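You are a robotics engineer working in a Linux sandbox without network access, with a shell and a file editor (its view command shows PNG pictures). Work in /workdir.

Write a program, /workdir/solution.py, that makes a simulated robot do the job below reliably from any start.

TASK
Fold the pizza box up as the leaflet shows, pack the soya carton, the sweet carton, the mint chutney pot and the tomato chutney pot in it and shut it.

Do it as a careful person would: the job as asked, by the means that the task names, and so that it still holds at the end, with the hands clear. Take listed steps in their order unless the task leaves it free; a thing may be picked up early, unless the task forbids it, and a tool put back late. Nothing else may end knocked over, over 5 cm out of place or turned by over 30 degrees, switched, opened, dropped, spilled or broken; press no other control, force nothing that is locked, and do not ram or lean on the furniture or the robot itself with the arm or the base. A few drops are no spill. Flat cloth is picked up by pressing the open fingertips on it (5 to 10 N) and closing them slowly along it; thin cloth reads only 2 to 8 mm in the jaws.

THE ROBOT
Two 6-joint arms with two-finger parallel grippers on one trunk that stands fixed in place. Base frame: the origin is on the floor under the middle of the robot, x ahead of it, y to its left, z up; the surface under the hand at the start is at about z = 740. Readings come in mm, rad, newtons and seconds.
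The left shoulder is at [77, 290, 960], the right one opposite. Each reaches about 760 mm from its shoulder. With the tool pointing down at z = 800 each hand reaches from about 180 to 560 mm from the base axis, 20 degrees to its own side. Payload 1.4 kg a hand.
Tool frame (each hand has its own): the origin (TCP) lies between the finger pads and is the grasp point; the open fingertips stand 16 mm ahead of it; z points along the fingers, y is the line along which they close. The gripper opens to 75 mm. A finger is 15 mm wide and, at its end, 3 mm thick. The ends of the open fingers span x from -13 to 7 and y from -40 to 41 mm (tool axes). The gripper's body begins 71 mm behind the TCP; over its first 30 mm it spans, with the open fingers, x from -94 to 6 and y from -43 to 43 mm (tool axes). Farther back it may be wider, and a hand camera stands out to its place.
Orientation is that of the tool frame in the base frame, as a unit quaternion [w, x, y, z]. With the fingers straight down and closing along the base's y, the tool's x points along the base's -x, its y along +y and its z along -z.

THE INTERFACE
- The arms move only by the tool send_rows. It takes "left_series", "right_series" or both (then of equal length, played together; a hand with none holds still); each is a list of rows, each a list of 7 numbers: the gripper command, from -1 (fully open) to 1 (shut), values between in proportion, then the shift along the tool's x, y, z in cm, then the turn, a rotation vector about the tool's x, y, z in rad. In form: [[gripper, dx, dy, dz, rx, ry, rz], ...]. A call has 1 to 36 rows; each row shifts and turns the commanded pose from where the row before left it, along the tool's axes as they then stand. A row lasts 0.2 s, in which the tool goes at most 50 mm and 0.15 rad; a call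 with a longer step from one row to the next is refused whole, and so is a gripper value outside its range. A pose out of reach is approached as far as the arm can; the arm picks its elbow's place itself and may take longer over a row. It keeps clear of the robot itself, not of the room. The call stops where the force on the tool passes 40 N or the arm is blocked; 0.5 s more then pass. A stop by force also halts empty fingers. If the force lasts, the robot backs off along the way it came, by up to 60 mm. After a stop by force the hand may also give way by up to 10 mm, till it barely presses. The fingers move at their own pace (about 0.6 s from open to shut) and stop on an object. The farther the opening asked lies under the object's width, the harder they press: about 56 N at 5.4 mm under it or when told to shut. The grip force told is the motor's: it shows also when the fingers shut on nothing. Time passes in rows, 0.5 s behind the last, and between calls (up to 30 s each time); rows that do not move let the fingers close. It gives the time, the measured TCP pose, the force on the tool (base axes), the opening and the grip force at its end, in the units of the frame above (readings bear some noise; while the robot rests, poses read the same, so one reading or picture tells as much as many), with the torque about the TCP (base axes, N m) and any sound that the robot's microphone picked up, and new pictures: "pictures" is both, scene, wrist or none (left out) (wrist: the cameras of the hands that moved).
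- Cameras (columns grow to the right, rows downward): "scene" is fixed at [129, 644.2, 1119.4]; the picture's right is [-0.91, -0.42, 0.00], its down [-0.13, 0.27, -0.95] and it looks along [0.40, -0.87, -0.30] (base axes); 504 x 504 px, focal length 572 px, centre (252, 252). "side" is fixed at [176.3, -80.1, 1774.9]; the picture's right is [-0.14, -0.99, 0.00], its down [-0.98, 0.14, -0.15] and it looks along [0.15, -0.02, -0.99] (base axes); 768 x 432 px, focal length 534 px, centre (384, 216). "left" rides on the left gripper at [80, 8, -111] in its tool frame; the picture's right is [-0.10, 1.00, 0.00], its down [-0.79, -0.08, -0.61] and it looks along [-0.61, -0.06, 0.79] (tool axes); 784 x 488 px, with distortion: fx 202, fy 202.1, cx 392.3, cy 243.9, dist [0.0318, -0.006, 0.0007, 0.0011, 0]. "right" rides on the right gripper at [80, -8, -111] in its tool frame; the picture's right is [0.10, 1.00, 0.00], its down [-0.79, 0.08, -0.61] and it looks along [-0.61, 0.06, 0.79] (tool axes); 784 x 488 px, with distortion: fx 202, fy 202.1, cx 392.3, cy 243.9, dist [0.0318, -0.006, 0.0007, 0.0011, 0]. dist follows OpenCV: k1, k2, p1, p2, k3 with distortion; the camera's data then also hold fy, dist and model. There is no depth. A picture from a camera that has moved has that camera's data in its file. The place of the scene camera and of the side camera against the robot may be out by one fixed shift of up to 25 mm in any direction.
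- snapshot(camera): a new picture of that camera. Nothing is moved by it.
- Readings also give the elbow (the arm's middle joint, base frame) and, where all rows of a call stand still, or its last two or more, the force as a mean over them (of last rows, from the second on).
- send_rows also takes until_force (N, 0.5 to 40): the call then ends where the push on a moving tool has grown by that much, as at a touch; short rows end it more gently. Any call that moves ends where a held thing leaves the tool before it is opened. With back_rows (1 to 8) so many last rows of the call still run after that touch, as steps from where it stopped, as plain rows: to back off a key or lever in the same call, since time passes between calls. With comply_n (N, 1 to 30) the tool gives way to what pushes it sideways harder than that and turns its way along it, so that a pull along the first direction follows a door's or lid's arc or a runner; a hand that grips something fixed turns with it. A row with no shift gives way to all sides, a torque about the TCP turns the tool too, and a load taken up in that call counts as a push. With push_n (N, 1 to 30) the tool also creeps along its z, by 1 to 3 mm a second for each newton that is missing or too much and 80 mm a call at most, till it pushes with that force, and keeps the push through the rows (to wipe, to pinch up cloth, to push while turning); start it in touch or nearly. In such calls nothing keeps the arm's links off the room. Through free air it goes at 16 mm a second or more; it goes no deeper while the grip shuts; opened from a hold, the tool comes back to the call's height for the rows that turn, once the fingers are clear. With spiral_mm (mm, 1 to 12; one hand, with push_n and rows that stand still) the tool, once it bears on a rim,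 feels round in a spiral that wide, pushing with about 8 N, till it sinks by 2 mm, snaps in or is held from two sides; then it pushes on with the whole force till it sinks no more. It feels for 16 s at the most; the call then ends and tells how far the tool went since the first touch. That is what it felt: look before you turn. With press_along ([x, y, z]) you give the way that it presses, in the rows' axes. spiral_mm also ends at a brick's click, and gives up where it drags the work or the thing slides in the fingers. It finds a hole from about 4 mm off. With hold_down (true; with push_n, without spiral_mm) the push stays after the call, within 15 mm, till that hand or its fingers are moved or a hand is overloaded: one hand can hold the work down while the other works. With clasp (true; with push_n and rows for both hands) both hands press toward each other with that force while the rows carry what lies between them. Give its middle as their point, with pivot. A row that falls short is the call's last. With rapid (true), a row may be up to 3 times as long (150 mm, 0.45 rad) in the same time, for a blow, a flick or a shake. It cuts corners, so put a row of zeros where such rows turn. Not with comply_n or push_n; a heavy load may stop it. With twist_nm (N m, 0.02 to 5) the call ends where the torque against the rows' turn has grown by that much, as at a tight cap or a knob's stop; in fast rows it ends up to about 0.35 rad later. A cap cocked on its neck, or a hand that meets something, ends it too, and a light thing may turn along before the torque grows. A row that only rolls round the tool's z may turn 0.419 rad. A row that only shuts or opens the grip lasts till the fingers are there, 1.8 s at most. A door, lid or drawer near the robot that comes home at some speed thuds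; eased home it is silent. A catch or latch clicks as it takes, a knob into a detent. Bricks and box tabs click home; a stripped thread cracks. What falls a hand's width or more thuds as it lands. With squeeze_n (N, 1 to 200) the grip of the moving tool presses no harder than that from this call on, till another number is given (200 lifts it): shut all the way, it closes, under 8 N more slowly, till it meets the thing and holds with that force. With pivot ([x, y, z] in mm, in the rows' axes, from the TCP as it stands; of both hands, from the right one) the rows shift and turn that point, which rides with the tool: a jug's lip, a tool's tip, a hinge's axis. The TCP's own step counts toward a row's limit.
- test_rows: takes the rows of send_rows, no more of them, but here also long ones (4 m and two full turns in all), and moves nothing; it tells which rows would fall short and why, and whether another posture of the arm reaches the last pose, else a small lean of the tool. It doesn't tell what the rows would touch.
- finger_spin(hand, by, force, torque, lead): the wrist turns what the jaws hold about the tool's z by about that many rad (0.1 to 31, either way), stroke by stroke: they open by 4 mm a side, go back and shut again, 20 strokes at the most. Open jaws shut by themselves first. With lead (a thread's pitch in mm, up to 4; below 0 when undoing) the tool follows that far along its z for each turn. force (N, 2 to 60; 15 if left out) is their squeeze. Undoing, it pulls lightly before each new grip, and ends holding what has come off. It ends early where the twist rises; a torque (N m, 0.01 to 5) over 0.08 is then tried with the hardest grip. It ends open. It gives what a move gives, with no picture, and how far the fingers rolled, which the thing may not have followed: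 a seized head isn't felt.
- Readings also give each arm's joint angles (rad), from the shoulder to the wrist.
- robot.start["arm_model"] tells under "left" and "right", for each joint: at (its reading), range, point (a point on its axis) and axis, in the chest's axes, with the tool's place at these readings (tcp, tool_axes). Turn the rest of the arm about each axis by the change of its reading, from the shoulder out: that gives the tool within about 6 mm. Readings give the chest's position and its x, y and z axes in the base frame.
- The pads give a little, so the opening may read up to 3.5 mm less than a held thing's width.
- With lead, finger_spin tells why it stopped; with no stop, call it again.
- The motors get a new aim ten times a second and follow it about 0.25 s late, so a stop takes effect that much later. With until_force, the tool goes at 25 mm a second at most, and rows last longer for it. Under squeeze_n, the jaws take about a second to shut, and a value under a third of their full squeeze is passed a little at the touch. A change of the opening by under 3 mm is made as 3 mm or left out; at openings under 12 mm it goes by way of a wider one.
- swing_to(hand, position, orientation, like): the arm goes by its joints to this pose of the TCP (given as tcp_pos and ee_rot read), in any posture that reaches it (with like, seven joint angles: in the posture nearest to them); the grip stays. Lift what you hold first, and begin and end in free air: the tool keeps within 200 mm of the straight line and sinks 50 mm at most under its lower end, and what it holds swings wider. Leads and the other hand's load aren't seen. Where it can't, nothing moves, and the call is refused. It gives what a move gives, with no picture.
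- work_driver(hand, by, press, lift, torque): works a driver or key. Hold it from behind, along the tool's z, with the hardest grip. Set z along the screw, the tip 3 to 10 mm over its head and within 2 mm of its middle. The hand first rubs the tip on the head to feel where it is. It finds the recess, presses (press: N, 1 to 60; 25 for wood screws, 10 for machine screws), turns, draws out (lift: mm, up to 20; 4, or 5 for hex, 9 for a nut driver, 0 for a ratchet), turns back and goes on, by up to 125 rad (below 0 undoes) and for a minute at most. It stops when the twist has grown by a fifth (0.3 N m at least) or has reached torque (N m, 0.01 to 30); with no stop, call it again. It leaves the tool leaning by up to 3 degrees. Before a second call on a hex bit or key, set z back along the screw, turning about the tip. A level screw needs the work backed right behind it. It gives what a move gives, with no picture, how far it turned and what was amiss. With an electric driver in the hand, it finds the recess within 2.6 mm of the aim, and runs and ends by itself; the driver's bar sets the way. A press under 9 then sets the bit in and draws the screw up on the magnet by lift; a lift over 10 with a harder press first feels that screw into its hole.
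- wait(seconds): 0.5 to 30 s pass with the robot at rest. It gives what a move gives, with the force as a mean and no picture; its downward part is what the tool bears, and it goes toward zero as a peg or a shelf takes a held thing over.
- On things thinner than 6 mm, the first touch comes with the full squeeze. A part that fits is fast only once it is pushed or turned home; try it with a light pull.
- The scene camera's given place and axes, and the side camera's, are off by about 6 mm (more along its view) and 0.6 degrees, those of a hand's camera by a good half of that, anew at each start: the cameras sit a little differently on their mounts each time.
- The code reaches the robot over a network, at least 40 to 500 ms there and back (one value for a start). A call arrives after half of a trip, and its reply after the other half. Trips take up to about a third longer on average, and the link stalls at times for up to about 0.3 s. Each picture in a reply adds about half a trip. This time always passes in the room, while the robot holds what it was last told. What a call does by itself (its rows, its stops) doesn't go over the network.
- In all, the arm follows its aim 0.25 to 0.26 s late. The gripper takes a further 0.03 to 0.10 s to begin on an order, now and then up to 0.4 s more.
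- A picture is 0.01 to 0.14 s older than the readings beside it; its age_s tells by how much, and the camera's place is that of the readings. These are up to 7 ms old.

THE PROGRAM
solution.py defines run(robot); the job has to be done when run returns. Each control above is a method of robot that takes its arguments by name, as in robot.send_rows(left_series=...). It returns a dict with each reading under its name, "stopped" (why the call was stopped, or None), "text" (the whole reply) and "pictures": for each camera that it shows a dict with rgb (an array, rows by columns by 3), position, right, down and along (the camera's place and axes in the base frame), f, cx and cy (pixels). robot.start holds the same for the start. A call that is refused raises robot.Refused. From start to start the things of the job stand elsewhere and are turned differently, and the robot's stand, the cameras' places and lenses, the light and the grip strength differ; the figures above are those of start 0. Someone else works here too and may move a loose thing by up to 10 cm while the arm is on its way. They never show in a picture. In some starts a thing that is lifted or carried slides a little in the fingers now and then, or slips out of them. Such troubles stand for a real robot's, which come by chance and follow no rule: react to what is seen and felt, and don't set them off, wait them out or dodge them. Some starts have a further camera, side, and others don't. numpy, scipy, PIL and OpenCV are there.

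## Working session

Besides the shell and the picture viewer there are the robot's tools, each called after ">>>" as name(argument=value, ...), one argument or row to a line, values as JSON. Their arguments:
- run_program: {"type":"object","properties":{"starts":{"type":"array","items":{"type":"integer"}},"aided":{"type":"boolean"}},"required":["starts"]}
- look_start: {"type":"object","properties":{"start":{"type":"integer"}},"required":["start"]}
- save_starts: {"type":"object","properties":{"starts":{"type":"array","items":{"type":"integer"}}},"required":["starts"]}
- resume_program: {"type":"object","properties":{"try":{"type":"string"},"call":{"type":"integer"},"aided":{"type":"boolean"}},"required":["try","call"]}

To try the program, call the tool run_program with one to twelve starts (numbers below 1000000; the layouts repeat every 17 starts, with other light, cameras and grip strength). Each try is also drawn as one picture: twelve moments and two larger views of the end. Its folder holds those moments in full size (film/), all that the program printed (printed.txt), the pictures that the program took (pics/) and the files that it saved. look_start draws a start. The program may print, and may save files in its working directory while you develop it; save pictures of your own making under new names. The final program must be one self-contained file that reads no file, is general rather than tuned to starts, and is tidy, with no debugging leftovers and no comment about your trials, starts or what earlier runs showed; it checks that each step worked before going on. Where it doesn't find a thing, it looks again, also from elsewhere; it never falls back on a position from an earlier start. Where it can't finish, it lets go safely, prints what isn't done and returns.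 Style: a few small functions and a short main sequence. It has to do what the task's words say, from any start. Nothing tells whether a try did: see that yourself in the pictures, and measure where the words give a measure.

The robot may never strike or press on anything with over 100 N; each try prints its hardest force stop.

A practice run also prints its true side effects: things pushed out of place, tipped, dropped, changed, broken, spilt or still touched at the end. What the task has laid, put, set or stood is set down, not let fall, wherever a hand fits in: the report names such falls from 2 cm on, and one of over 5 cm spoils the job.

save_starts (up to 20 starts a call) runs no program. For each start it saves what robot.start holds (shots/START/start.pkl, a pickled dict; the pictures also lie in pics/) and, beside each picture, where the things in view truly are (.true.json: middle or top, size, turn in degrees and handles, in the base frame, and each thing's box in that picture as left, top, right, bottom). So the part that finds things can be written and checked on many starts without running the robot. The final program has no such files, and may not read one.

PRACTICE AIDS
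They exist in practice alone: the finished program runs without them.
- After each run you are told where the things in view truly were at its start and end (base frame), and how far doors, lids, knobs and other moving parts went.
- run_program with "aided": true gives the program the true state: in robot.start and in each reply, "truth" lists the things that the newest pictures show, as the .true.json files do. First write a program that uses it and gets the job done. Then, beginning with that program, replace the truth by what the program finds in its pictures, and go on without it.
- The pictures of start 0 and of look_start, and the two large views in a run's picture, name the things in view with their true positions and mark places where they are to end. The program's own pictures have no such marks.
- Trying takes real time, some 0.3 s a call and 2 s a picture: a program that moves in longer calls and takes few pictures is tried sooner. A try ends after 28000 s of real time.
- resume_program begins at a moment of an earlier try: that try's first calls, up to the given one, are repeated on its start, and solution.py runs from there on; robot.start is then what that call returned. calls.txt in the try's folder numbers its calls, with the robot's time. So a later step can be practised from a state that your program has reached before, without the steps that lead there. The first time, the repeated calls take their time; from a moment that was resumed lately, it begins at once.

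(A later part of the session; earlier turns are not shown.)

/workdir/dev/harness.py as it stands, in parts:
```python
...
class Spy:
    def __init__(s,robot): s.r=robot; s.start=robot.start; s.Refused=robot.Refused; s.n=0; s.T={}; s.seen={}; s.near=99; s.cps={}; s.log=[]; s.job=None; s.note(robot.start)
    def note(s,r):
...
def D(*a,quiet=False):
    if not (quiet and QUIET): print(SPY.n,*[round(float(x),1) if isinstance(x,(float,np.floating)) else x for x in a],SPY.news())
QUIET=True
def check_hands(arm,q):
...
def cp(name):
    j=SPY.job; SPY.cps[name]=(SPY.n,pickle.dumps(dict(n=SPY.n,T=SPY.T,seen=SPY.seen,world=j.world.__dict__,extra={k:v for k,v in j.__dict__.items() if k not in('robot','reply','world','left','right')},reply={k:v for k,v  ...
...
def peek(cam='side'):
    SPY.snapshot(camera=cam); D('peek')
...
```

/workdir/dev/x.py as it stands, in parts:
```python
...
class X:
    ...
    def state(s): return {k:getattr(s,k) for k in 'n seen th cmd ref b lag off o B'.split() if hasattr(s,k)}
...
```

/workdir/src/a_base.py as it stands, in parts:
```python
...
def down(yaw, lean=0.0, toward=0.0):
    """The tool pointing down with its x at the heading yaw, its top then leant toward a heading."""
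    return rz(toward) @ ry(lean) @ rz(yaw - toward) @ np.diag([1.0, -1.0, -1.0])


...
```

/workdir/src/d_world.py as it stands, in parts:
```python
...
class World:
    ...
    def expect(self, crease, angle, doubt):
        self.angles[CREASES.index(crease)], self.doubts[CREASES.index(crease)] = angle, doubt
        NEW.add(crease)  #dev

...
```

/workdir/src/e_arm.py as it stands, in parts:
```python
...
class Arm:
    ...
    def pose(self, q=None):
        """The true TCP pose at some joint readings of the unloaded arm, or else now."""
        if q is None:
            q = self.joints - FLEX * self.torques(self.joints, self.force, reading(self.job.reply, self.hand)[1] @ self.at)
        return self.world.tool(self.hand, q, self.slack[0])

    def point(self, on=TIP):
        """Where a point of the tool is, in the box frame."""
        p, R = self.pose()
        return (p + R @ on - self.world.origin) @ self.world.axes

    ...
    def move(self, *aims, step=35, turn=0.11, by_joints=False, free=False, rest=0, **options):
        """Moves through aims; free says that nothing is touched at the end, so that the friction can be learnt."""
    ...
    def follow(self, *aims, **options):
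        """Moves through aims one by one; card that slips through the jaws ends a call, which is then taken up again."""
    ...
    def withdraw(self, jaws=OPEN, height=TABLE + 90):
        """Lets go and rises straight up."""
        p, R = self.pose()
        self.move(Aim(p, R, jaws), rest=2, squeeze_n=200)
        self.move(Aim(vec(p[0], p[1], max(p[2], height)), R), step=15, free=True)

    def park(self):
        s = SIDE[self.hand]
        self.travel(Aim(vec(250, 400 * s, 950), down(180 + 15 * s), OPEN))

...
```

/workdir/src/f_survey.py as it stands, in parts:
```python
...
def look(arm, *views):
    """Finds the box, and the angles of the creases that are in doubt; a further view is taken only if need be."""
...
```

>>> resume_program(
  try="060_start13",
  call=350,
  aided=true,
)

```text
start 13: the program ran to its end; ended at 696 s after 15 calls; force stops 0; side effects: snack box front is still touched; snack box roll is still touched; snack box inner is still touched; picture: runs/061_start13/film.png
truly, at the start (base frame, mm): pizza box middle [392.0, -180.0, 741.0], turned -172.0 degrees; soya carton middle [381.0, 186.0, 764.0], turned -101.0 degrees; pizza box inside top [393.0, -182.0, 743.0], turned -172.0 degrees; sweet carton middle [459.0, 171.0, 760.0], turned -101.0 degrees; mint chutney pot middle [231.0, 216.0, 763.0], turned -101.0 degrees; tomato chutney pot middle [305.0, 201.0, 763.0], turned -101.0 degrees; snack board middle [344.0, 194.0, 744.0], turned -101.0 degrees; pizza box right front ear middle [266.0, -79.0, 741.0], turned to -0.0 degrees (shut 90.0, open 0.0); pizza box right side middle [282.0, -195.0, 741.0], turned to 0.0 degrees (shut 90.0, open 0.0); pizza box inner wall middle [369.0, -9.0, 741.0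], turned to 0.0 degrees (shut 90.0, open 0.0); pizza box front wall middle [376.0, -64.0, 741.0], turned to -0.0 degrees (shut 90.0, open 0.0); pizza box wall top middle [373.0, -36.0, 741.0], turned to -0.0 degrees (shut 90.0, open 0.0); pizza box right back ear middle [298.0, -310.0, 741.0], turned to 0.0 degrees (shut 90.0, open 0.0); pizza box left front ear middle [487.0, -48.0, 741.0], turned to -0.0 degrees (shut 90.0, open 0.0); pizza box back wall middle [408.0, -296.0, 741.0], turned to -0.0 degrees (shut 90.0, open 0.0); pizza box left side middle [503.0, -165.0, 741.0], turned to 0.0 degrees (shut 90.0, open 0.0)
truly, at the end (base frame, mm): pizza box middle [368.0, -177.0, 743.0], turned -171.0 degrees; soya carton middle [381.0, 186.0, 764.0], turned -101.0 degrees; pizza box inside top [368.0, -179.0, 744.0], turned -171.0 degrees; sweet carton middle [459.0, 171.0, 760.0], turned -101.0 degrees; mint chutney pot middle [231.0, 216.0, 763.0], turned -101.0 degrees; tomato chutney pot middle [305.0, 201.0, 763.0], turned -101.0 degrees; pizza box right front ear middle [297.0, -100.0, 769.0], turned to 90.0 degrees (shut 90.0, open 0.0); pizza box left front ear middle [412.0, -81.0, 768.0], turned to 90.0 degrees (shut 90.0, open 0.0); pizza box inner wall middle [355.0, -93.0, 771.0], turned to 118.8 degrees (shut 90.0, open 0.0); pizza box front wall middle [354.0, -87.0, 768.0], turned to 90.5 degrees (shut 90.0, open 0.0); pizza box wall top middle [355.0, -90.0, 794.0], turned to 60.7 degrees (shut 90.0, open 0.0); pizza box left side middle [455.0, -163.0, 767.0], turned to 88.0 degrees (shut 90.0, open 0.0); pizza box right side middle [282.0, -191.0, 769.0], turned to 88.0 degrees (shut 90.0, open 0.0); pizza box left back ear middle [441.0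, -255.0, 768.0], turned to 90.1 degrees (shut 90.0, open 0.0); pizza box right back ear middle [324.0, -275.0, 770.0], turned to 87.2 degrees (shut 90.0, open 0.0); pizza box back wall middle [387.0, -293.0, 743.0], turned to -0.3 degrees (shut 90.0, open 0.0)
truly, parts that move: pizza box right front ear turns from 90 (shut) to 0 (open) degrees: -0 at the start, -0 to 90 on the way, 90 at the end; pizza box right side turns from 90 (shut) to 0 (open) degrees: 0 at the start, 0 to 88.1 on the way, 88 at the end; pizza box inner wall turns from 90 (shut) to 0 (open) degrees: 0 at the start, 0 to 119 on the way, 118.8 at the end; pizza box front wall turns from 90 (shut) to 0 (open) degrees: -0 at the start, -0 to 90.5 on the way, 90.5 at the end; pizza box wall top turns from 90 (shut) to 0 (open) degrees: -0 at the start, -0 to 64.1 on the way, 60.7 at the end; pizza box right back ear turns from 90 (shut) to 0 (open) degrees: 0 at the start, 0 to 87.3 on the way, 87.2 at the end; pizza box left front ear turns from 90 (shut) to 0 (open) degrees: -0 at the start, -0 to 90 on the way, 90 at the end; pizza box back wall turns from 90 (shut) to 0 (open) degrees: -0 at the start, -0.4 to 0.3 on the way, -0.3 at the end
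```

```bash
cd /workdir; ./pr
```

```text
runs/061_start13
  ## 0 right hand out of reach, approached as far as the arm can : row 1, 2 (row 1: the arm would meet the other arm; short by 76.0 mm and 0.157 rad; another posture of the arm reaches the last pose)
  ## 0 right hand would fall short : row 1, 2 (row 1: the arm would meet the other arm; short by 76.0 mm and 0.157 rad; another posture of the arm reaches the last pose)
351 follow [ 50.3 -83.8  25.7] 11.9  inner=114 top=59 box(370,-176,1,189,0)
351 open 11.9 3.1 
352 follow [ 50.2 -83.7  25.8] 8.4  inner=119 top=60
352 shut 8.4 31.5 
358 press 0 [-67.8 -84.7  57.5] [ 50.4 -83.7  25.8] 8.4 31.2 [ 0.4 -0.3  1. ] 
359 press 3 [-66.8 -84.6  56.4] [ 52.1 -84.1  26. ] 8.4 31.9 [-2.4 -1.   3.5]  box(368,-178,2,189,1)
360 press 6 [-67.4 -84.5  56.3] [ 52.  -84.2  26. ] 8.4 31.8 [-2.7 -1.9  6.8] 
361 press 9 [-67.6 -84.3  56.3] [ 52.  -84.2  26. ] 8.4 31.4 [ 0.4 -1.5 10.5] 
362 press 12 [-67.9 -84.3  56.4] [ 52.  -84.2  26. ] 8.4 31.7 [-3.7 -1.1 15.7] 
363 press 16 [-68.1 -84.6  57. ] [ 52.  -84.2  26. ] 8.4 31.6 [ 1.  -0.2 17.3] 
  ## 364 right hand out of reach, approached as far as the arm can : row 2 (row 2: the arm would meet the other arm; short by 4.0 mm and 0.0 rad)
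EXC Stopped('the right hand fell short') ['experiment:1037', 'move:619']
365 end t=696 
```

```bash
cd /workdir; cat > dev/x3.py <<'E'
QUIET=False
def experiment(j):
    a,h=j.right,j.left; a.park()
    p,R=h.pose(); s=vec(10,80,0)
    h.move(Aim(p+s,R),step=12); j.world.state[:2]+=(h.pose()[0]-p)[:2]; t=h.point(); D('slid',t,h.width)
    h.follow(j.aim(t,down(0,5),10),rest=3); D('open',h.width,h.grip)
    for l in (-5,-15,-24):
        h.follow(j.aim(t+(6,0,-4),down(0,l)),turn=0.05); D('lean',h.point(),h.point(vec(-94,0,-71)),h.width,h.grip)
    cp('leant')
    for f in (2,5,8,12,16,20,25,30):
        h.follow(j.aim(t+(6,0,-8),down(0,-27),force=(0,0,-f),at=vec(-94,0,-71)),step=3); D('press',f,h.point(),h.point(vec(-94,0,-71)),h.width,h.grip,vec(*j.reply['left_force']))
    cp('pressed'); peek('scene')
    h.follow(j.aim(t+(6,0,5),down(0,-20)))
    h.withdraw(40,TABLE+110); D('open'); h.park()
    for n in ('front','top','inner','front ear+','front ear-','side+','side-'): j.world.expect(n,90,2)
    look(j.right); cp('roll')
E
sed -i "s/^QUIET=True/QUIET=True/; s/    def __init__(s,robot): s.r=robot; s.start=robot.start; s.Refused=robot.Refused; s.n=0; s.T={}; s.seen={}; s.near=99; s.cps={}; s.log=\[\]; s.job=None; s.note(robot.start)/    def __init__(s,robot): s.r=robot; s.start=robot.start; s.Refused=robot.Refused; s.n=0; s.T={}; s.seen={}; s.near=99; s.cps={}; s.log=[]; s.job=None; s.note({k:v for k,v in robot.start.items() if 'hand' not in k})/" dev/harness.py
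./mk x3 60 end
```

```text
060_start13 350
```

>>> resume_program(
  try="060_start13",
  call=350,
  aided=true,
)

```text
start 13: the program ran to its end; ended at 714 s after 20 calls; force stops 0; side effects: none; picture: runs/062_start13/film.png
truly, at the start (base frame, mm): pizza box middle [392.0, -180.0, 741.0], turned -172.0 degrees; soya carton middle [381.0, 186.0, 764.0], turned -101.0 degrees; pizza box inside top [393.0, -182.0, 743.0], turned -172.0 degrees; sweet carton middle [459.0, 171.0, 760.0], turned -101.0 degrees; mint chutney pot middle [231.0, 216.0, 763.0], turned -101.0 degrees; tomato chutney pot middle [305.0, 201.0, 763.0], turned -101.0 degrees; snack board middle [344.0, 194.0, 744.0], turned -101.0 degrees; pizza box right front ear middle [266.0, -79.0, 741.0], turned to -0.0 degrees (shut 90.0, open 0.0); pizza box right side middle [282.0, -195.0, 741.0], turned to 0.0 degrees (shut 90.0, open 0.0); pizza box inner wall middle [369.0, -9.0, 741.0], turned to 0.0 degrees (shut 90.0, open 0.0); pizza box front wall middle [376.0, -64.0, 741.0], turned to -0.0 degrees (shut 90.0, open 0.0); pizza box wall top middle [373.0, -36.0, 741.0], turned to -0.0 degrees (shut 90.0, open 0.0); pizza box right back ear middle [298.0, -310.0, 741.0], turned to 0.0 degrees (shut 90.0, open 0.0); pizza box left front ear middle [487.0, -48.0, 741.0], turned to -0.0 degrees (shut 90.0, open 0.0); pizza box back wall middle [408.0, -296.0, 741.0], turned to -0.0 degrees (shut 90.0, open 0.0); pizza box left side middle [503.0, -165.0, 741.0], turned to 0.0 degrees (shut 90.0, open 0.0)
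truly, at the end (base frame, mm): pizza box middle [377.0, -100.0, 742.0], turned -171.0 degrees; soya carton middle [381.0, 186.0, 764.0], turned -101.0 degrees; pizza box inside top [377.0, -101.0, 743.0], turned -171.0 degrees; sweet carton middle [459.0, 171.0, 760.0], turned -101.0 degrees; mint chutney pot middle [231.0, 216.0, 763.0], turned -101.0 degrees; tomato chutney pot middle [305.0, 201.0, 763.0], turned -101.0 degrees; pizza box left side middle [465.0, -85.0, 767.0], turned to 83.6 degrees (shut 90.0, open 0.0); pizza box left back ear middle [452.0, -177.0, 769.0], turned to 89.9 degrees (shut 90.0, open 0.0); pizza box inner wall middle [361.0, -2.0, 795.0], turned to 69.8 degrees (shut 90.0, open 0.0); pizza box right back ear middle [332.0, -198.0, 768.0], turned to 87.0 degrees (shut 90.0, open 0.0); pizza box left front ear middle [422.0, -2.0, 770.0], turned to 87.6 degrees (shut 90.0, open 0.0); pizza box right side middle [290.0, -114.0, 767.0], turned to 86.5 degrees (shut 90.0, open 0.0); pizza box wall top middle [357.0, 21.0, 784.0], turned to 39.7 degrees (shut 90.0, open 0.0); pizza box back wall middle [396.0, -215.0, 742.0], turned to -0.0 degrees (shut 90.0, open 0.0); pizza box front wall middle [360.0, 6.0, 761.0], turned to 51.6 degrees (shut 90.0, open 0.0); pizza box right front ear middle [304.0, -20.0, 768.0], turned to 84.9 degrees (shut 90.0, open 0.0)
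truly, parts that move: pizza box right front ear turns from 90 (shut) to 0 (open) degrees: -0 at the start, -0 to 89.8 on the way, 84.9 at the end; pizza box right side turns from 90 (shut) to 0 (open) degrees: 0 at the start, 0 to 88.3 on the way, 86.5 at the end; pizza box inner wall turns from 90 (shut) to 0 (open) degrees: 0 at the start, 0 to 116.9 on the way, 69.8 at the end; pizza box front wall turns from 90 (shut) to 0 (open) degrees: -0 at the start, -0 to 90.3 on the way, 51.6 at the end; pizza box wall top turns from 90 (shut) to 0 (open) degrees: -0 at the start, -0 to 69.7 on the way, 39.7 at the end; pizza box right back ear turns from 90 (shut) to 0 (open) degrees: 0 at the start, 0 to 87.3 on the way, 87 at the end; pizza box left front ear turns from 90 (shut) to 0 (open) degrees: -0 at the start, -0 to 87.6 on the way, 87.6 at the end; pizza box back wall turns from 90 (shut) to 0 (open) degrees: -0 at the start, -0.2 to 1 on the way, -0 at the end
```

```bash
cd /workdir; ./pr
```

```text
runs/062_start13
352 slid [ 50.6 -84.1  25.1] 8.4  box(379,-97,2,189,0)
353 follow [ 49.  -82.8  27.9] 10.5  inner=117 top=60 box(381,-97,3,189,1)
353 open 10.5 2.4 
354 follow [ 53.4 -82.1  24.1] 10.5  box(379,-99,1,190,0)
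354 lean [ 53.4 -82.1  24.1] [-46.5 -82.8 104.2] 10.5 2.3 
355 follow [ 54.  -82.1  25.7] 10.5 
355 lean [ 54.  -82.1  25.7] [-58.5 -83.1  86.9] 10.5 2.4 
356 follow [ 54.  -81.8  26.8] 10.5 
356 lean [ 54.  -81.8  26.8] [-66.8 -81.9  69.4] 10.5 3.2 
357 follow [-68.6 -81.6  62.3] 10.5 
357 press 2 [ 54.6 -80.9  27.3] [-68.6 -81.6  62.3] 10.5 2.5 [-4.6  3.1  4.4] 
358 follow [-69.2 -81.7  63. ] 10.5 
358 press 5 [ 54.  -81.   27.9] [-69.2 -81.7  63. ] 10.5 2.5 [-1.3  0.4  7.4] 
359 follow [-69.3 -81.2  63. ] 10.5  inner=115 top=62
359 press 8 [ 53.9 -80.6  27.9] [-69.3 -81.2  63. ] 10.5 2.4 [-2.7  1.7 10.2] 
360 follow [-69.3 -80.8  63.3] 10.5  inner=113 top=64
360 press 12 [ 53.9 -80.3  28.2] [-69.3 -80.8  63.3] 10.5 2.8 [-3.5  2.8 13.8] 
361 follow [-69.2 -79.9  63.2] 10.5  inner=108 top=69
361 press 16 [ 54.  -79.6  28. ] [-69.2 -79.9  63.2] 10.5 2.7 [-2.9  2.3 18.5] 
362 follow [-70.  -79.9  63.2] 10.5 
362 press 20 [ 53.  -79.5  27.7] [-70.  -79.9  63.2] 10.5 2.6 [-0.1 -0.1 21.3] 
363 follow [-69.1 -79.9  62.7] 10.5 
363 press 25 [ 54.1 -79.9  27.6] [-69.1 -79.9  62.7] 10.5 3.0 [-1.6  1.4 27. ] 
364 follow [-68.7 -80.8  59.2] 10.5 
364 press 30 [ 54.6 -80.9  24.5] [-68.7 -80.8  59.2] 10.5 2.5 [-4.9  2.7 31.2] 
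365 peek 
366 follow [ 53.2 -83.7  27.8] 10.5  inner=111 top=67 box(375,-98,11,189,3)
368 open  fe+=85 side+=86 inner=70 front=52 top=40 side-=84 box(377,-100,1,189,0)
370 look 231 [ 367.3 -101.   188.1] front:57 top:90 inner:90 side+:89 front ear+:90 side-:84 front ear-:90  fe-=88
370 end t=714 
```

```bash
cd /workdir && ls && wc -l src/*.py dev/*.py && cat mk && cat src/a_base.py src/b_box.py
```

```text
dev
mk
pics
pr
runs
shots
solution.py
src
start0
tmp
  115 src/a_base.py
  104 src/b_box.py
  102 src/c_vision.py
  164 src/d_world.py
  209 src/e_arm.py
   55 src/f_survey.py
  101 src/g_fold.py
   99 src/h_two.py
   20 dev/coll.py
   15 dev/e1.py
   11 dev/e2.py
   16 dev/e3.py
    5 dev/e4.py
    5 dev/e5.py
   60 dev/fit0.py
   48 dev/h.py
   56 dev/harness.py
   36 dev/kin.py
   18 dev/lib0.py
    8 dev/tail.py
   17 dev/vis.py
  122 dev/x.py
    9 dev/x1.py
   18 dev/x2.py
   16 dev/x3.py
 1429 total
#!/usr/bin/env python3
# mk exp [run checkpoint [start]]
import sys,pickle,glob,os
os.chdir('/workdir'); st=None
if len(sys.argv)>2:
    d=glob.glob(f'runs/{int(sys.argv[2]):03d}_*'+(sys.argv[4] if len(sys.argv)>4 else ''))[0]; n,st=pickle.load(open(d+'/cps.pkl','rb'))[sys.argv[3]]; print(d[5:],n)
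src=''.join(open(f).read() for f in sorted(glob.glob('src/[a-z]_*.py')))
open('solution.py','w').write(src+f'\nSTATE={st!r}\n'+''.join(open(f'dev/{n}.py').read() for n in ['coll','harness',sys.argv[1]]))
compile(open('solution.py').read(),'solution.py','exec')
"""Folds the pizza box as its leaflet shows, packs the two cartons and the two pots in it and shuts it.

Lengths are in mm, forces in N; angles are in degrees, except for joint angles and rotation vectors.
The box frame lies on the table under the middle of the box's floor: y points to the lid, z up.
"""
from typing import NamedTuple

import cv2
import numpy as np
from scipy.optimize import least_squares
from scipy.spatial.transform import Rotation

TABLE = 740.0
EX, EY, EZ = np.eye(3)


class Stuck(Exception):
    """A step could not be done."""


class Stopped(Stuck):
    """The robot ended a move early."""


def vec(*values):
    return np.array(values, float)


def spin(rotvec):
    return cv2.Rodrigues(np.array(rotvec, float))[0]


def rotvec_of(R):
    return Rotation.from_matrix(R).as_rotvec()


def ry(degrees):
    return spin(np.radians(degrees) * EY)


def rz(degrees):
    return spin(np.radians(degrees) * EZ)


def sincos(degrees):
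    return np.sin(np.radians(degrees)), np.cos(np.radians(degrees))


def wrap(degrees):
    return (degrees + 180) % 360 - 180


def heading(direction):
    return np.degrees(np.arctan2(direction[1], direction[0]))


def down(yaw, lean=0.0, toward=0.0):
    """The tool pointing down with its x at the heading yaw, its top then leant toward a heading."""
    return rz(toward) @ ry(lean) @ rz(yaw - toward) @ np.diag([1.0, -1.0, -1.0])


# ---------------------------------------------------------------- kinematics

SIDE = {'left': 1.0, 'right': -1.0}
LIMITS = np.array([[-2.58, 3.02], [-1.53, 2.05], [0.30, 3.05], [-1.535, 1.535], [0.04, 3.10], [-2.059, 2.059]])
WRIST_TO_TCP = vec(44, 0, 166.3)
TIP = vec(0, 0, 16)


def links(hand):
    """Axis and offset of each joint, from the shoulder out."""
    s = SIDE[hand]
    return [(-s * EZ, vec(60, 300 * s, 960)), (EY, vec(20, 0, 0)), (EY, vec(0, 0, 264)),
            (EY, vec(-60, 0, 245)), (-s * EX, vec(0, 0, 74)), (EY, vec(0, 0, 0))]


def forward(hand, q, flaws=None):
    """TCP position, orientation and Jacobian at the joint angles q; flaws shift and turn each link."""
    p, R, points, axes = np.zeros(3), np.eye(3), [], []
    for i, (axis, offset) in enumerate(links(hand)):
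        p = p + R @ offset
        if flaws is not None:
            p, R = p + R @ flaws[i, :3], R @ spin(flaws[i, 3:])
        points.append(p)
        axes.append(R @ axis)
        R = R @ spin(q[i] * axis)
    R = R @ spin(SIDE[hand] * np.pi / 2 * EX)
    p = p + R @ WRIST_TO_TCP
    return p, R, np.vstack([np.cross(axes, p - np.array(points)).T, np.array(axes).T])


def inverse(hand, p, R):
    """Joint angles for a TCP pose, and the least margin to a joint's limit (negative out of reach)."""
    s, upper, lower = SIDE[hand], 264.0, 252.3
    wrist = p - R @ WRIST_TO_TCP - links(hand)[0][1]
    x, _, z = (rz(-heading(wrist)) @ R).T
    pitch = np.pi + np.arctan2(-z[0], -z[2])
    axis5 = vec(np.cos(pitch), 0, -np.sin(pitch))
    out = np.hypot(wrist[0], wrist[1]) - 20 - 74 * np.sin(pitch)
    up = wrist[2] - 74 * np.cos(pitch)
    span = np.hypot(out, up)
    bend = np.arccos(np.clip((span ** 2 - upper ** 2 - lower ** 2) / (2 * upper * lower), -1, 1))
    shoulder = np.arctan2(out, up) - np.arctan2(lower * np.sin(bend), upper + lower * np.cos(bend))
    elbow = bend + 0.2402
    q = vec(-s * np.radians(heading(wrist)), shoulder, elbow, pitch - shoulder - elbow,
            np.pi / 2 + s * np.arcsin(np.clip(z[1], -1, 1)), s * np.arctan2(np.cross(axis5, x) @ -z, axis5 @ x))
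    return q, min((q - LIMITS[:, 0]).min(), (LIMITS[:, 1] - q).min(), (upper + lower - span) / 20)


def reading(reply, hand):
    """The TCP pose as the motors tell it."""
    w, x, y, z = reply[hand + '_ee_rot']
    return vec(*reply[hand + '_tcp_pos']), Rotation.from_quat([x, y, z, w]).as_matrix()


# ---------------------------------------------------------------- the blank

HALF_CARD = 1.5


class Panel(NamedTuple):
    """A panel of the flat blank: its crease lies `at` mm along the direction `out`, which leads away from its parent."""
    parent: str
    out: np.ndarray
    at: float
    outline: np.ndarray


def blank_panels():
    """The panels by name, parents first; + and - tell the side of the box's x axis."""
    def whole(*half):
        return vec(*half, *[(-x, y) for x, y in reversed(half)])

    panels = {
        'floor': Panel('', EX, 0, whole((86.5, -91.5), (86.5, 91.5))),
        'front': Panel('floor', -EY, 91.5, whole((86.5, -141.6), (86.5, -91.5))),
        'top': Panel('front', -EY, 141.6, whole((84, -148.3), (84, -141.6))),
        'inner': Panel('top', -EY, 148.3, whole((30, -196), (32, -199), (63, -199), (65, -196), (80.5, -196), (84, -148.3))),
        'back': Panel('floor', EY, 91.5, whole((86.5, 91.5), (86.5, 141.2))),
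        'lid': Panel('back', EY, 141.2, whole((82, 141.2), (82, 314.7))),
        'flap': Panel('lid', EY, 314.7, whole((76.5, 314.7), (64.5, 356)))}
    ear = vec((89, 88.2), (134.8, 88.2), (134.8, 126), (124.5, 146.5), (89, 146.5))
    wing = vec((82, 147), (84, 147), (105, 160), (114, 172), (117, 178), (122.6, 191), (123.8, 196), (123.8, 291), (86, 306), (82, 306))
    for s, mark in ((1, '+'), (-1, '-')):
        panels['side' + mark] = Panel('floor', s * EX, 86.5, vec((86.5, -88.2), (136.5, -88.2), (136.5, 88.2), (86.5, 88.2)) * (s, 1))
        panels['front ear' + mark] = Panel('side' + mark, -EY, 88.2, ear * (s, -1))
        panels['back ear' + mark] = Panel('side' + mark, EY, 88.2, ear * (s, 1))
        panels['wing' + mark] = Panel('lid', s * EX, 82, wing * (s, 1))
    return panels


def blank_map():
    """The number of the panel at each square mm of the flat blank, counted from 1."""
    labels = np.zeros((800, 800), np.uint8)
    for number, panel in enumerate(PANELS.values(), 1):
        cv2.fillPoly(labels, [np.round(panel.outline + 400).astype(np.int32)], number)
    return labels


def edge_samples(outline, spacing=5.0):
    """Points along an outline and the outward normals there."""
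    points, normals = [], []
    hand = np.sign(cv2.contourArea(outline.astype(np.float32), True))
    for a, b in zip(outline, np.roll(outline, -1, 0)):
        length = np.linalg.norm(b - a)
        tx, ty = (b - a) / length
        for along in np.arange(3, length - 2.9, spacing):
            points.append((a[0] + along * tx, a[1] + along * ty, 0))
            normals.append((hand * ty, -hand * tx, 0))
    return vec(*points), vec(*normals)


PANELS = blank_panels()
CREASES = list(PANELS)[1:]
BLANK_MAP = blank_map()
EDGES = [edge_samples(panel.outline) for panel in PANELS.values()]
EDGE_POINT, EDGE_NORMAL = (np.vstack(part) for part in zip(*EDGES))
EDGE_PANEL = np.concatenate([[i] * len(points) for i, (points, _) in enumerate(EDGES)])


def panel_frames(angles):
    """For each panel the rotation and shift that take the flat blank into the box frame, at these crease angles."""
    frames = {'floor': (np.eye(3), HALF_CARD * EZ)}
    for name, angle in zip(CREASES, angles):
        parent, out, at, _ = PANELS[name]
        R, t = frames[parent]
        fold = spin(np.radians(angle) * vec(out[1], -out[0], 0))
        frames[name] = R @ fold, t + R @ (at * out - fold @ (at * out))
    return tuple(np.array(part) for part in zip(*frames.values()))


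def hits_box(angles, eye, points):
    """Which of the rays from the eye through the points meet the box."""
    hit = np.zeros(len(points), bool)
    for number, (R, t) in enumerate(zip(*panel_frames(angles)), 1):
        start, rays = (eye - t) @ R, (points - eye) @ R
        far = -start[2] / (rays[:, 2] + 1e-9)
        x, y = np.clip(start[:2] + far[:, None] * rays[:, :2] + 400.5, 0, 799).astype(int).T
        hit |= (far > 0) & (BLANK_MAP[y, x] == number)
    return hit


def silhouette(angles, eye):
    """The edge samples that show against the background: index, offset to the card's face, place and outward direction."""
    R, t = (part[EDGE_PANEL] for part in panel_frames(angles))
    points, normals = np.einsum('nij,nj->ni', R, EDGE_POINT) + t, np.einsum('nij,nj->ni', R, EDGE_NORMAL)
    outward = np.cross(np.cross(R[:, :, 2], normals), points - eye)
    outward *= (np.sign(np.sum(outward * normals, 1)) / np.linalg.norm(outward, axis=1))[:, None]
    face = HALF_CARD * np.sign(np.sum(outward * R[:, :, 2], 1))
    points = points + face[:, None] * R[:, :, 2]
    seen = np.flatnonzero(~hits_box(angles, eye, points + 2 * outward) & ~hits_box(angles, eye, points + 5 * outward))
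    return seen, face[seen], points[seen], outward[seen]


def edge_places(angles, index, face):
    R, t = (part[EDGE_PANEL[index]] for part in panel_frames(angles))
    return np.einsum('nij,nj->ni', R, EDGE_POINT[index] + face[:, None] * EZ) + t
```

```bash
cd /workdir && cat src/e_arm.py src/f_survey.py
```

```text
# ---------------------------------------------------------------- the arms

GIVE = 1 / vec(80, 80, 80, 10, 10, 10)          # rad per N m by which each motor gives way
FLEX = vec(1, 1, 1.7, 6, 6, 6) / 1000           # rad per N m by which each joint bends, unseen by its motor
STICKING = vec(6, 12, 13, 8, 7, 7) / 1000       # rad by which each joint trails its command
OPEN = 75.0
NO_FORCE = np.zeros(3)
SHELF = (192, 865)          # the robot's own shelf ends before this x and below this z; no command may enter it
HAND_CORNERS = vec((7, 26, -55), (7, -26, -55), (-99, 15, -65), (-99, -15, -65), (103, 0, -100))    # with the jaws shut


class Aim(NamedTuple):
    """A true TCP pose, the jaws' opening (None keeps it) and the force to exert at the tool point `at`; base frame."""
    p: np.ndarray
    R: np.ndarray
    jaws: float = None
    force: np.ndarray = NO_FORCE
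    at: np.ndarray = TIP


def tip_at(point, R, jaws=None):
    return Aim(vec(*point) - R @ TIP, R, jaws)


class Arm:
    """Moves one soft arm to true poses: it allows for the arm's flaws, its friction and its give under a load."""

    def __init__(self, job, hand):
        self.job, self.world, self.hand = job, job.world, hand
        self.lag = np.array([-STICKING, STICKING])
        self.slack, self.jaws, self.force, self.at = np.zeros(6), OPEN, NO_FORCE, TIP
        self.meant, self.command = self.joints, None

    @property
    def joints(self):
        return inverse(self.hand, *reading(self.job.reply, self.hand))[0]

    @property
    def width(self):
        return self.job.reply[self.hand + '_gripper_width']

    @property
    def grip(self):
        return self.job.reply[self.hand + '_grip_force']

    def torques(self, q, force, lever):
        return forward(self.hand, q)[2].T @ np.r_[force, np.cross(lever, force)] / 1000

    def pose(self, q=None):
        """The true TCP pose at some joint readings of the unloaded arm, or else now."""
        if q is None:
            q = self.joints - FLEX * self.torques(self.joints, self.force, reading(self.job.reply, self.hand)[1] @ self.at)
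        return self.world.tool(self.hand, q, self.slack[0])

    def point(self, on=TIP):
        """Where a point of the tool is, in the box frame."""
        p, R = self.pose()
        return (p + R @ on - self.world.origin) @ self.world.axes

    def solve(self, p, R):
        """The joint readings at a true pose, and their margin."""
        shift, turn = np.zeros(3), np.eye(3)
        for _ in range(4):
            q, margin = inverse(self.hand, p + shift, turn @ R)
            (p_read, R_read), (p_true, R_true) = forward(self.hand, q)[:2], self.pose(q)
            shift, turn = p_read - p_true, R_read @ R_true.T
        return q, margin

    def margin(self, *aims):
        return min(self.solve(aim.p, aim.R)[1] for aim in aims)

    def swing(self, aim):
        """Goes to an aim through free air, whatever was commanded before."""
        q = self.solve(aim.p, aim.R)[0]
        self.slack = np.clip((q - self.joints) / STICKING, -1, 1)
        self.meant, self.force, self.command = q, NO_FORCE, forward(self.hand, q)[:2]
        self.job.call('swing_to', hand=self.hand, position=self.command[0].tolist(),
                      orientation=np.roll(Rotation.from_matrix(self.command[1]).as_quat(), 1).tolist(), like=np.insert(q, 2, 0).tolist())

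    def rows_to(self, q, jaws, force, lever):
        """The rows that take the command on, so that the joints will read q under this force."""
        self.slack = np.clip(self.slack + 2 * (q - self.meant) / STICKING, -1, 1)
        for _ in range(4):
            p, R, _ = forward(self.hand, q + self.lag.mean(0) + self.slack * (self.lag[1] - self.lag[0]) / 2
                              + (GIVE + FLEX) * self.torques(q, force, lever))
            corners = p + (HAND_CORNERS + np.sign(HAND_CORNERS) * jaws / 2 * EY) @ R.T
            too_near = max([0, *(SHELF[0] - corners[corners[:, 2] < SHELF[1], 0])])
            if too_near < 1:
                break
            force = force + too_near / 7 * EX
        p0, R0 = self.command
        turn = rotvec_of(R0.T @ R)
        count = int(max(np.linalg.norm(p - p0) / 49, np.linalg.norm(turn) / 0.149)) + 1
        self.meant, self.command = q, (p, R)
        return [[float(np.clip(1 - 2 * jaws / OPEN, -1, 1)), *((p - p0) @ R0 @ spin(turn * i / count) / count / 10).tolist(),
                 *(turn / count).tolist()] for i in range(count)]

    def plan(self, aim, step, turn, by_joints):
        """The rows to an aim, in a straight line for the tool point that it names, or else by the joints."""
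        (p0, R0), q0, jaws0, force0, at0 = self.pose(self.meant), self.meant, self.jaws, self.force, self.at
        q1 = self.solve(aim.p, aim.R)[0]
        self.jaws, self.force, self.at = jaws0 if aim.jaws is None else aim.jaws, aim.force, aim.at
        start, end, whole = p0 + R0 @ aim.at, aim.p + aim.R @ aim.at, rotvec_of(R0.T @ aim.R)
        load = np.linalg.norm(aim.force - force0) + np.linalg.norm(np.cross(R0 @ (aim.at - at0), force0)) / 100
        count = 1 + int(max(np.linalg.norm(aim.p - p0) / step, np.linalg.norm(whole) / turn, load / 3,
                            by_joints * np.abs(q1 - q0).max() / turn))
        rows = []
        for share in np.arange(1, count + 1) / count:
            R = R0 @ spin(share * whole)
            q = q0 + share * (q1 - q0) if by_joints else self.solve(start + share * (end - start) - R @ aim.at, R)[0]
            jaws, force, at = (old + share * (new - old) for old, new in ((jaws0, self.jaws), (force0, aim.force), (at0, aim.at)))
            rows += self.rows_to(q, jaws, force, R @ at)
            check_hands(self, q)  #dev
        return rows

    def move(self, *aims, step=35, turn=0.11, by_joints=False, free=False, rest=0, **options):
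        """Moves through aims; free says that nothing is touched at the end, so that the friction can be learnt."""
        if self.margin(*aims) < 0:
            raise Stuck(f'the {self.hand} hand cannot reach {aims[-1].p.round()}')
        before = self.joints
        if (aims[0].jaws or 0) > self.width:
            self.jaws = max(self.jaws, self.width)
        rows = [row for aim in aims for row in self.plan(aim, step, turn, by_joints)]
        rows += [[rows[-1][0], 0, 0, 0, 0, 0, 0]] * rest
        pictures = options.pop('pictures', 'none')
        for first in range(0, len(rows), 36):
            reply = self.job.call('send_rows', **{self.hand + '_series': rows[first:first + 36]}, **options,
                                  pictures=pictures if first + 36 >= len(rows) else 'none')
            if reply['stopped']:
                self.meant, self.force, self.command = self.joints, NO_FORCE, reading(reply, self.hand)
                raise Stopped(f'the {self.hand} hand {reply["stopped"]}')
            if any('out of reach' in key for key in reply):
                self.swing(Aim(*self.pose()))
                raise Stopped(f'the {self.hand} hand fell short')
        if free:
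            self.learn_friction(before)

    def learn_friction(self, before):
        trail = inverse(self.hand, *self.command)[0] - self.joints
        for joint, (way, moved) in enumerate(zip(self.slack, self.joints - before)):
            end = int(way > 0)
            if abs(way) > 0.95 and (way * moved > 0.003 or way * trail[joint] > way * self.lag[end, joint]):
                self.lag[end, joint] = np.clip(trail[joint], -0.04, 0.04)

    def settle(self, aim, tolerance=1.0):
        """Creeps up on an aim in free air."""
        for _ in range(4):
            p, R = self.pose()
            if np.linalg.norm(p + R @ aim.at - aim.p - aim.R @ aim.at) < tolerance:
                break
            error = self.solve(aim.p, aim.R)[0] - self.joints
            self.slack = np.where(np.abs(error) > 0.002, np.sign(error), self.slack)
            self.move(aim, free=True)

    def follow(self, *aims, **options):
        """Moves through aims one by one; card that slips through the jaws ends a call, which is then taken up again."""
        for aim in aims:
            for last in (False, False, True):
                try:
                    self.move(aim, **options)
                    break
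                except Stopped as stop:
                    if last or 'left the tool' not in str(stop):
                        raise
            D('follow', self.point(aim.at), self.width, quiet=True)  #dev

    def travel(self, aim, height=TABLE + 130, **options):
        """Up to a height of the TCP, over to an aim and down to it."""
        way = [Aim(*self.pose(self.meant)), aim]
        lifted = [stop._replace(p=vec(*stop.p[:2], height)) for stop in way if stop.p[2] < height - 1]
        self.move(*lifted, aim, by_joints=True, free=True, turn=0.14, **options)

    def withdraw(self, jaws=OPEN, height=TABLE + 90):
        """Lets go and rises straight up."""
        p, R = self.pose()
        self.move(Aim(p, R, jaws), rest=2, squeeze_n=200)
        self.move(Aim(vec(p[0], p[1], max(p[2], height)), R), step=15, free=True)

    def park(self):
        s = SIDE[self.hand]
        self.travel(Aim(vec(250, 400 * s, 950), down(180 + 15 * s), OPEN))

    def picture(self, aim=None, **options):
        """A picture of the hand's camera, from an aim or from where it is."""
        if aim is None:
            reply = self.job.robot.snapshot(camera=self.hand)
        else:
            self.travel(aim, rest=2, pictures='wrist', **options)
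            reply = self.job.reply
        return labelled(reply['pictures'][self.hand], self.hand, self.job.reply, self.slack[0])


class Job:
    """The robot, its last readings and what is known of the box."""

    def __init__(self, robot):
        self.robot, self.reply, self.world = robot, robot.start, World()
        self.left, self.right = Arm(self, 'left'), Arm(self, 'right')

    def call(self, control, **arguments):
        self.reply = getattr(self.robot, control)(**arguments)
        return self.reply

    def aim(self, point, R, jaws=None, force=NO_FORCE, on=TIP, at=None):
        """The aim that puts the tool point `on` at a point; point, orientation and force are given in the box frame."""
        origin, axes = self.world.origin, self.world.axes
        return Aim(origin + axes @ (vec(*point) - R @ on), axes @ R, jaws, axes @ vec(*force), on if at is None else at)


# ---------------------------------------------------------------- finding the box

VIEWS = {'right': [((360, -200, 900), (180, 20, 180)), ((390, -140, 850), (115, 15, 90)), ((290, -160, 840), (135, 10, 0)),
                   ((430, -260, 840), (200, 25, 200)), ((380, -300, 850), (260, 15, 270)), ((300, -260, 830), (230, 5, 0))],
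         'left': [((330, 60, 900), (130, 20, 130)), ((380, 20, 850), (80, 25, 110)), ((270, 60, 850), (70, 12, 0)),
                  ((370, 70, 860), (120, 5, 90)), ((280, 0, 840), (170, 10, 120)), ((300, -30, 840), (210, 15, 120))]}


def survey(arm, turns):
    """Looks at the box from several sides, which also shows the arm's flaws."""
    world = arm.world
    pictures = [arm.picture(tip_at(point, down(*way), OPEN), height=0) for point, way in VIEWS[arm.hand]]
    world.learn_fingertips(pictures)
    seen = 0
    for picture in pictures:
        if not seen:
            world.search(picture, turns)
        seen += world.see(picture, 80)
        D('view', sum(world.support.values()), world.state[:3], quiet=True)  #dev
    if seen < 3:
        raise Stuck('the blank was not found')
    world.trust(arm.hand)


def overhead(job, x, y, height=300):
    """The aim that has a hand's camera over a point of the box, with the whole box in its view."""
    return job.aim((x, y, height), down(0), OPEN, on=vec(80, 0, -111))


def look(arm, *views):
    """Finds the box, and the angles of the creases that are in doubt; a further view is taken only if need be."""
    world = arm.world
    for view in (*views, overhead(arm.job, 55, 30), overhead(arm.job, 80, 110, 330)):
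        if arm.margin(view) < 0:
            continue
        picture, state = arm.picture(view), world.state.copy()
        world.search(picture, np.arange(-20, 21, 4.0))
        if world.see(picture, 70):
            if world.doubts.max() >= UNSURE:
                world.read_creases(picture)
                world.see(picture, 70)
            D('look', sum(world.support.values()), world.state[:3], *[f'{n}:{a:.0f}' for n, a, d in zip(CREASES, world.angles, world.doubts) if n in NEW])  #dev
            NEW.clear()  #dev
            return picture
        world.state = state
    raise Stuck('the box is out of sight')


def begin(job):
    """Takes both hands out of each other's way."""
    for arm in sorted((job.left, job.right), key=lambda arm: -SIDE[arm.hand] * arm.pose()[0][1]):
        s = SIDE[arm.hand]
        arm.swing(Aim(vec(250, 400 * s, 950), down(180 + 15 * s)))
```

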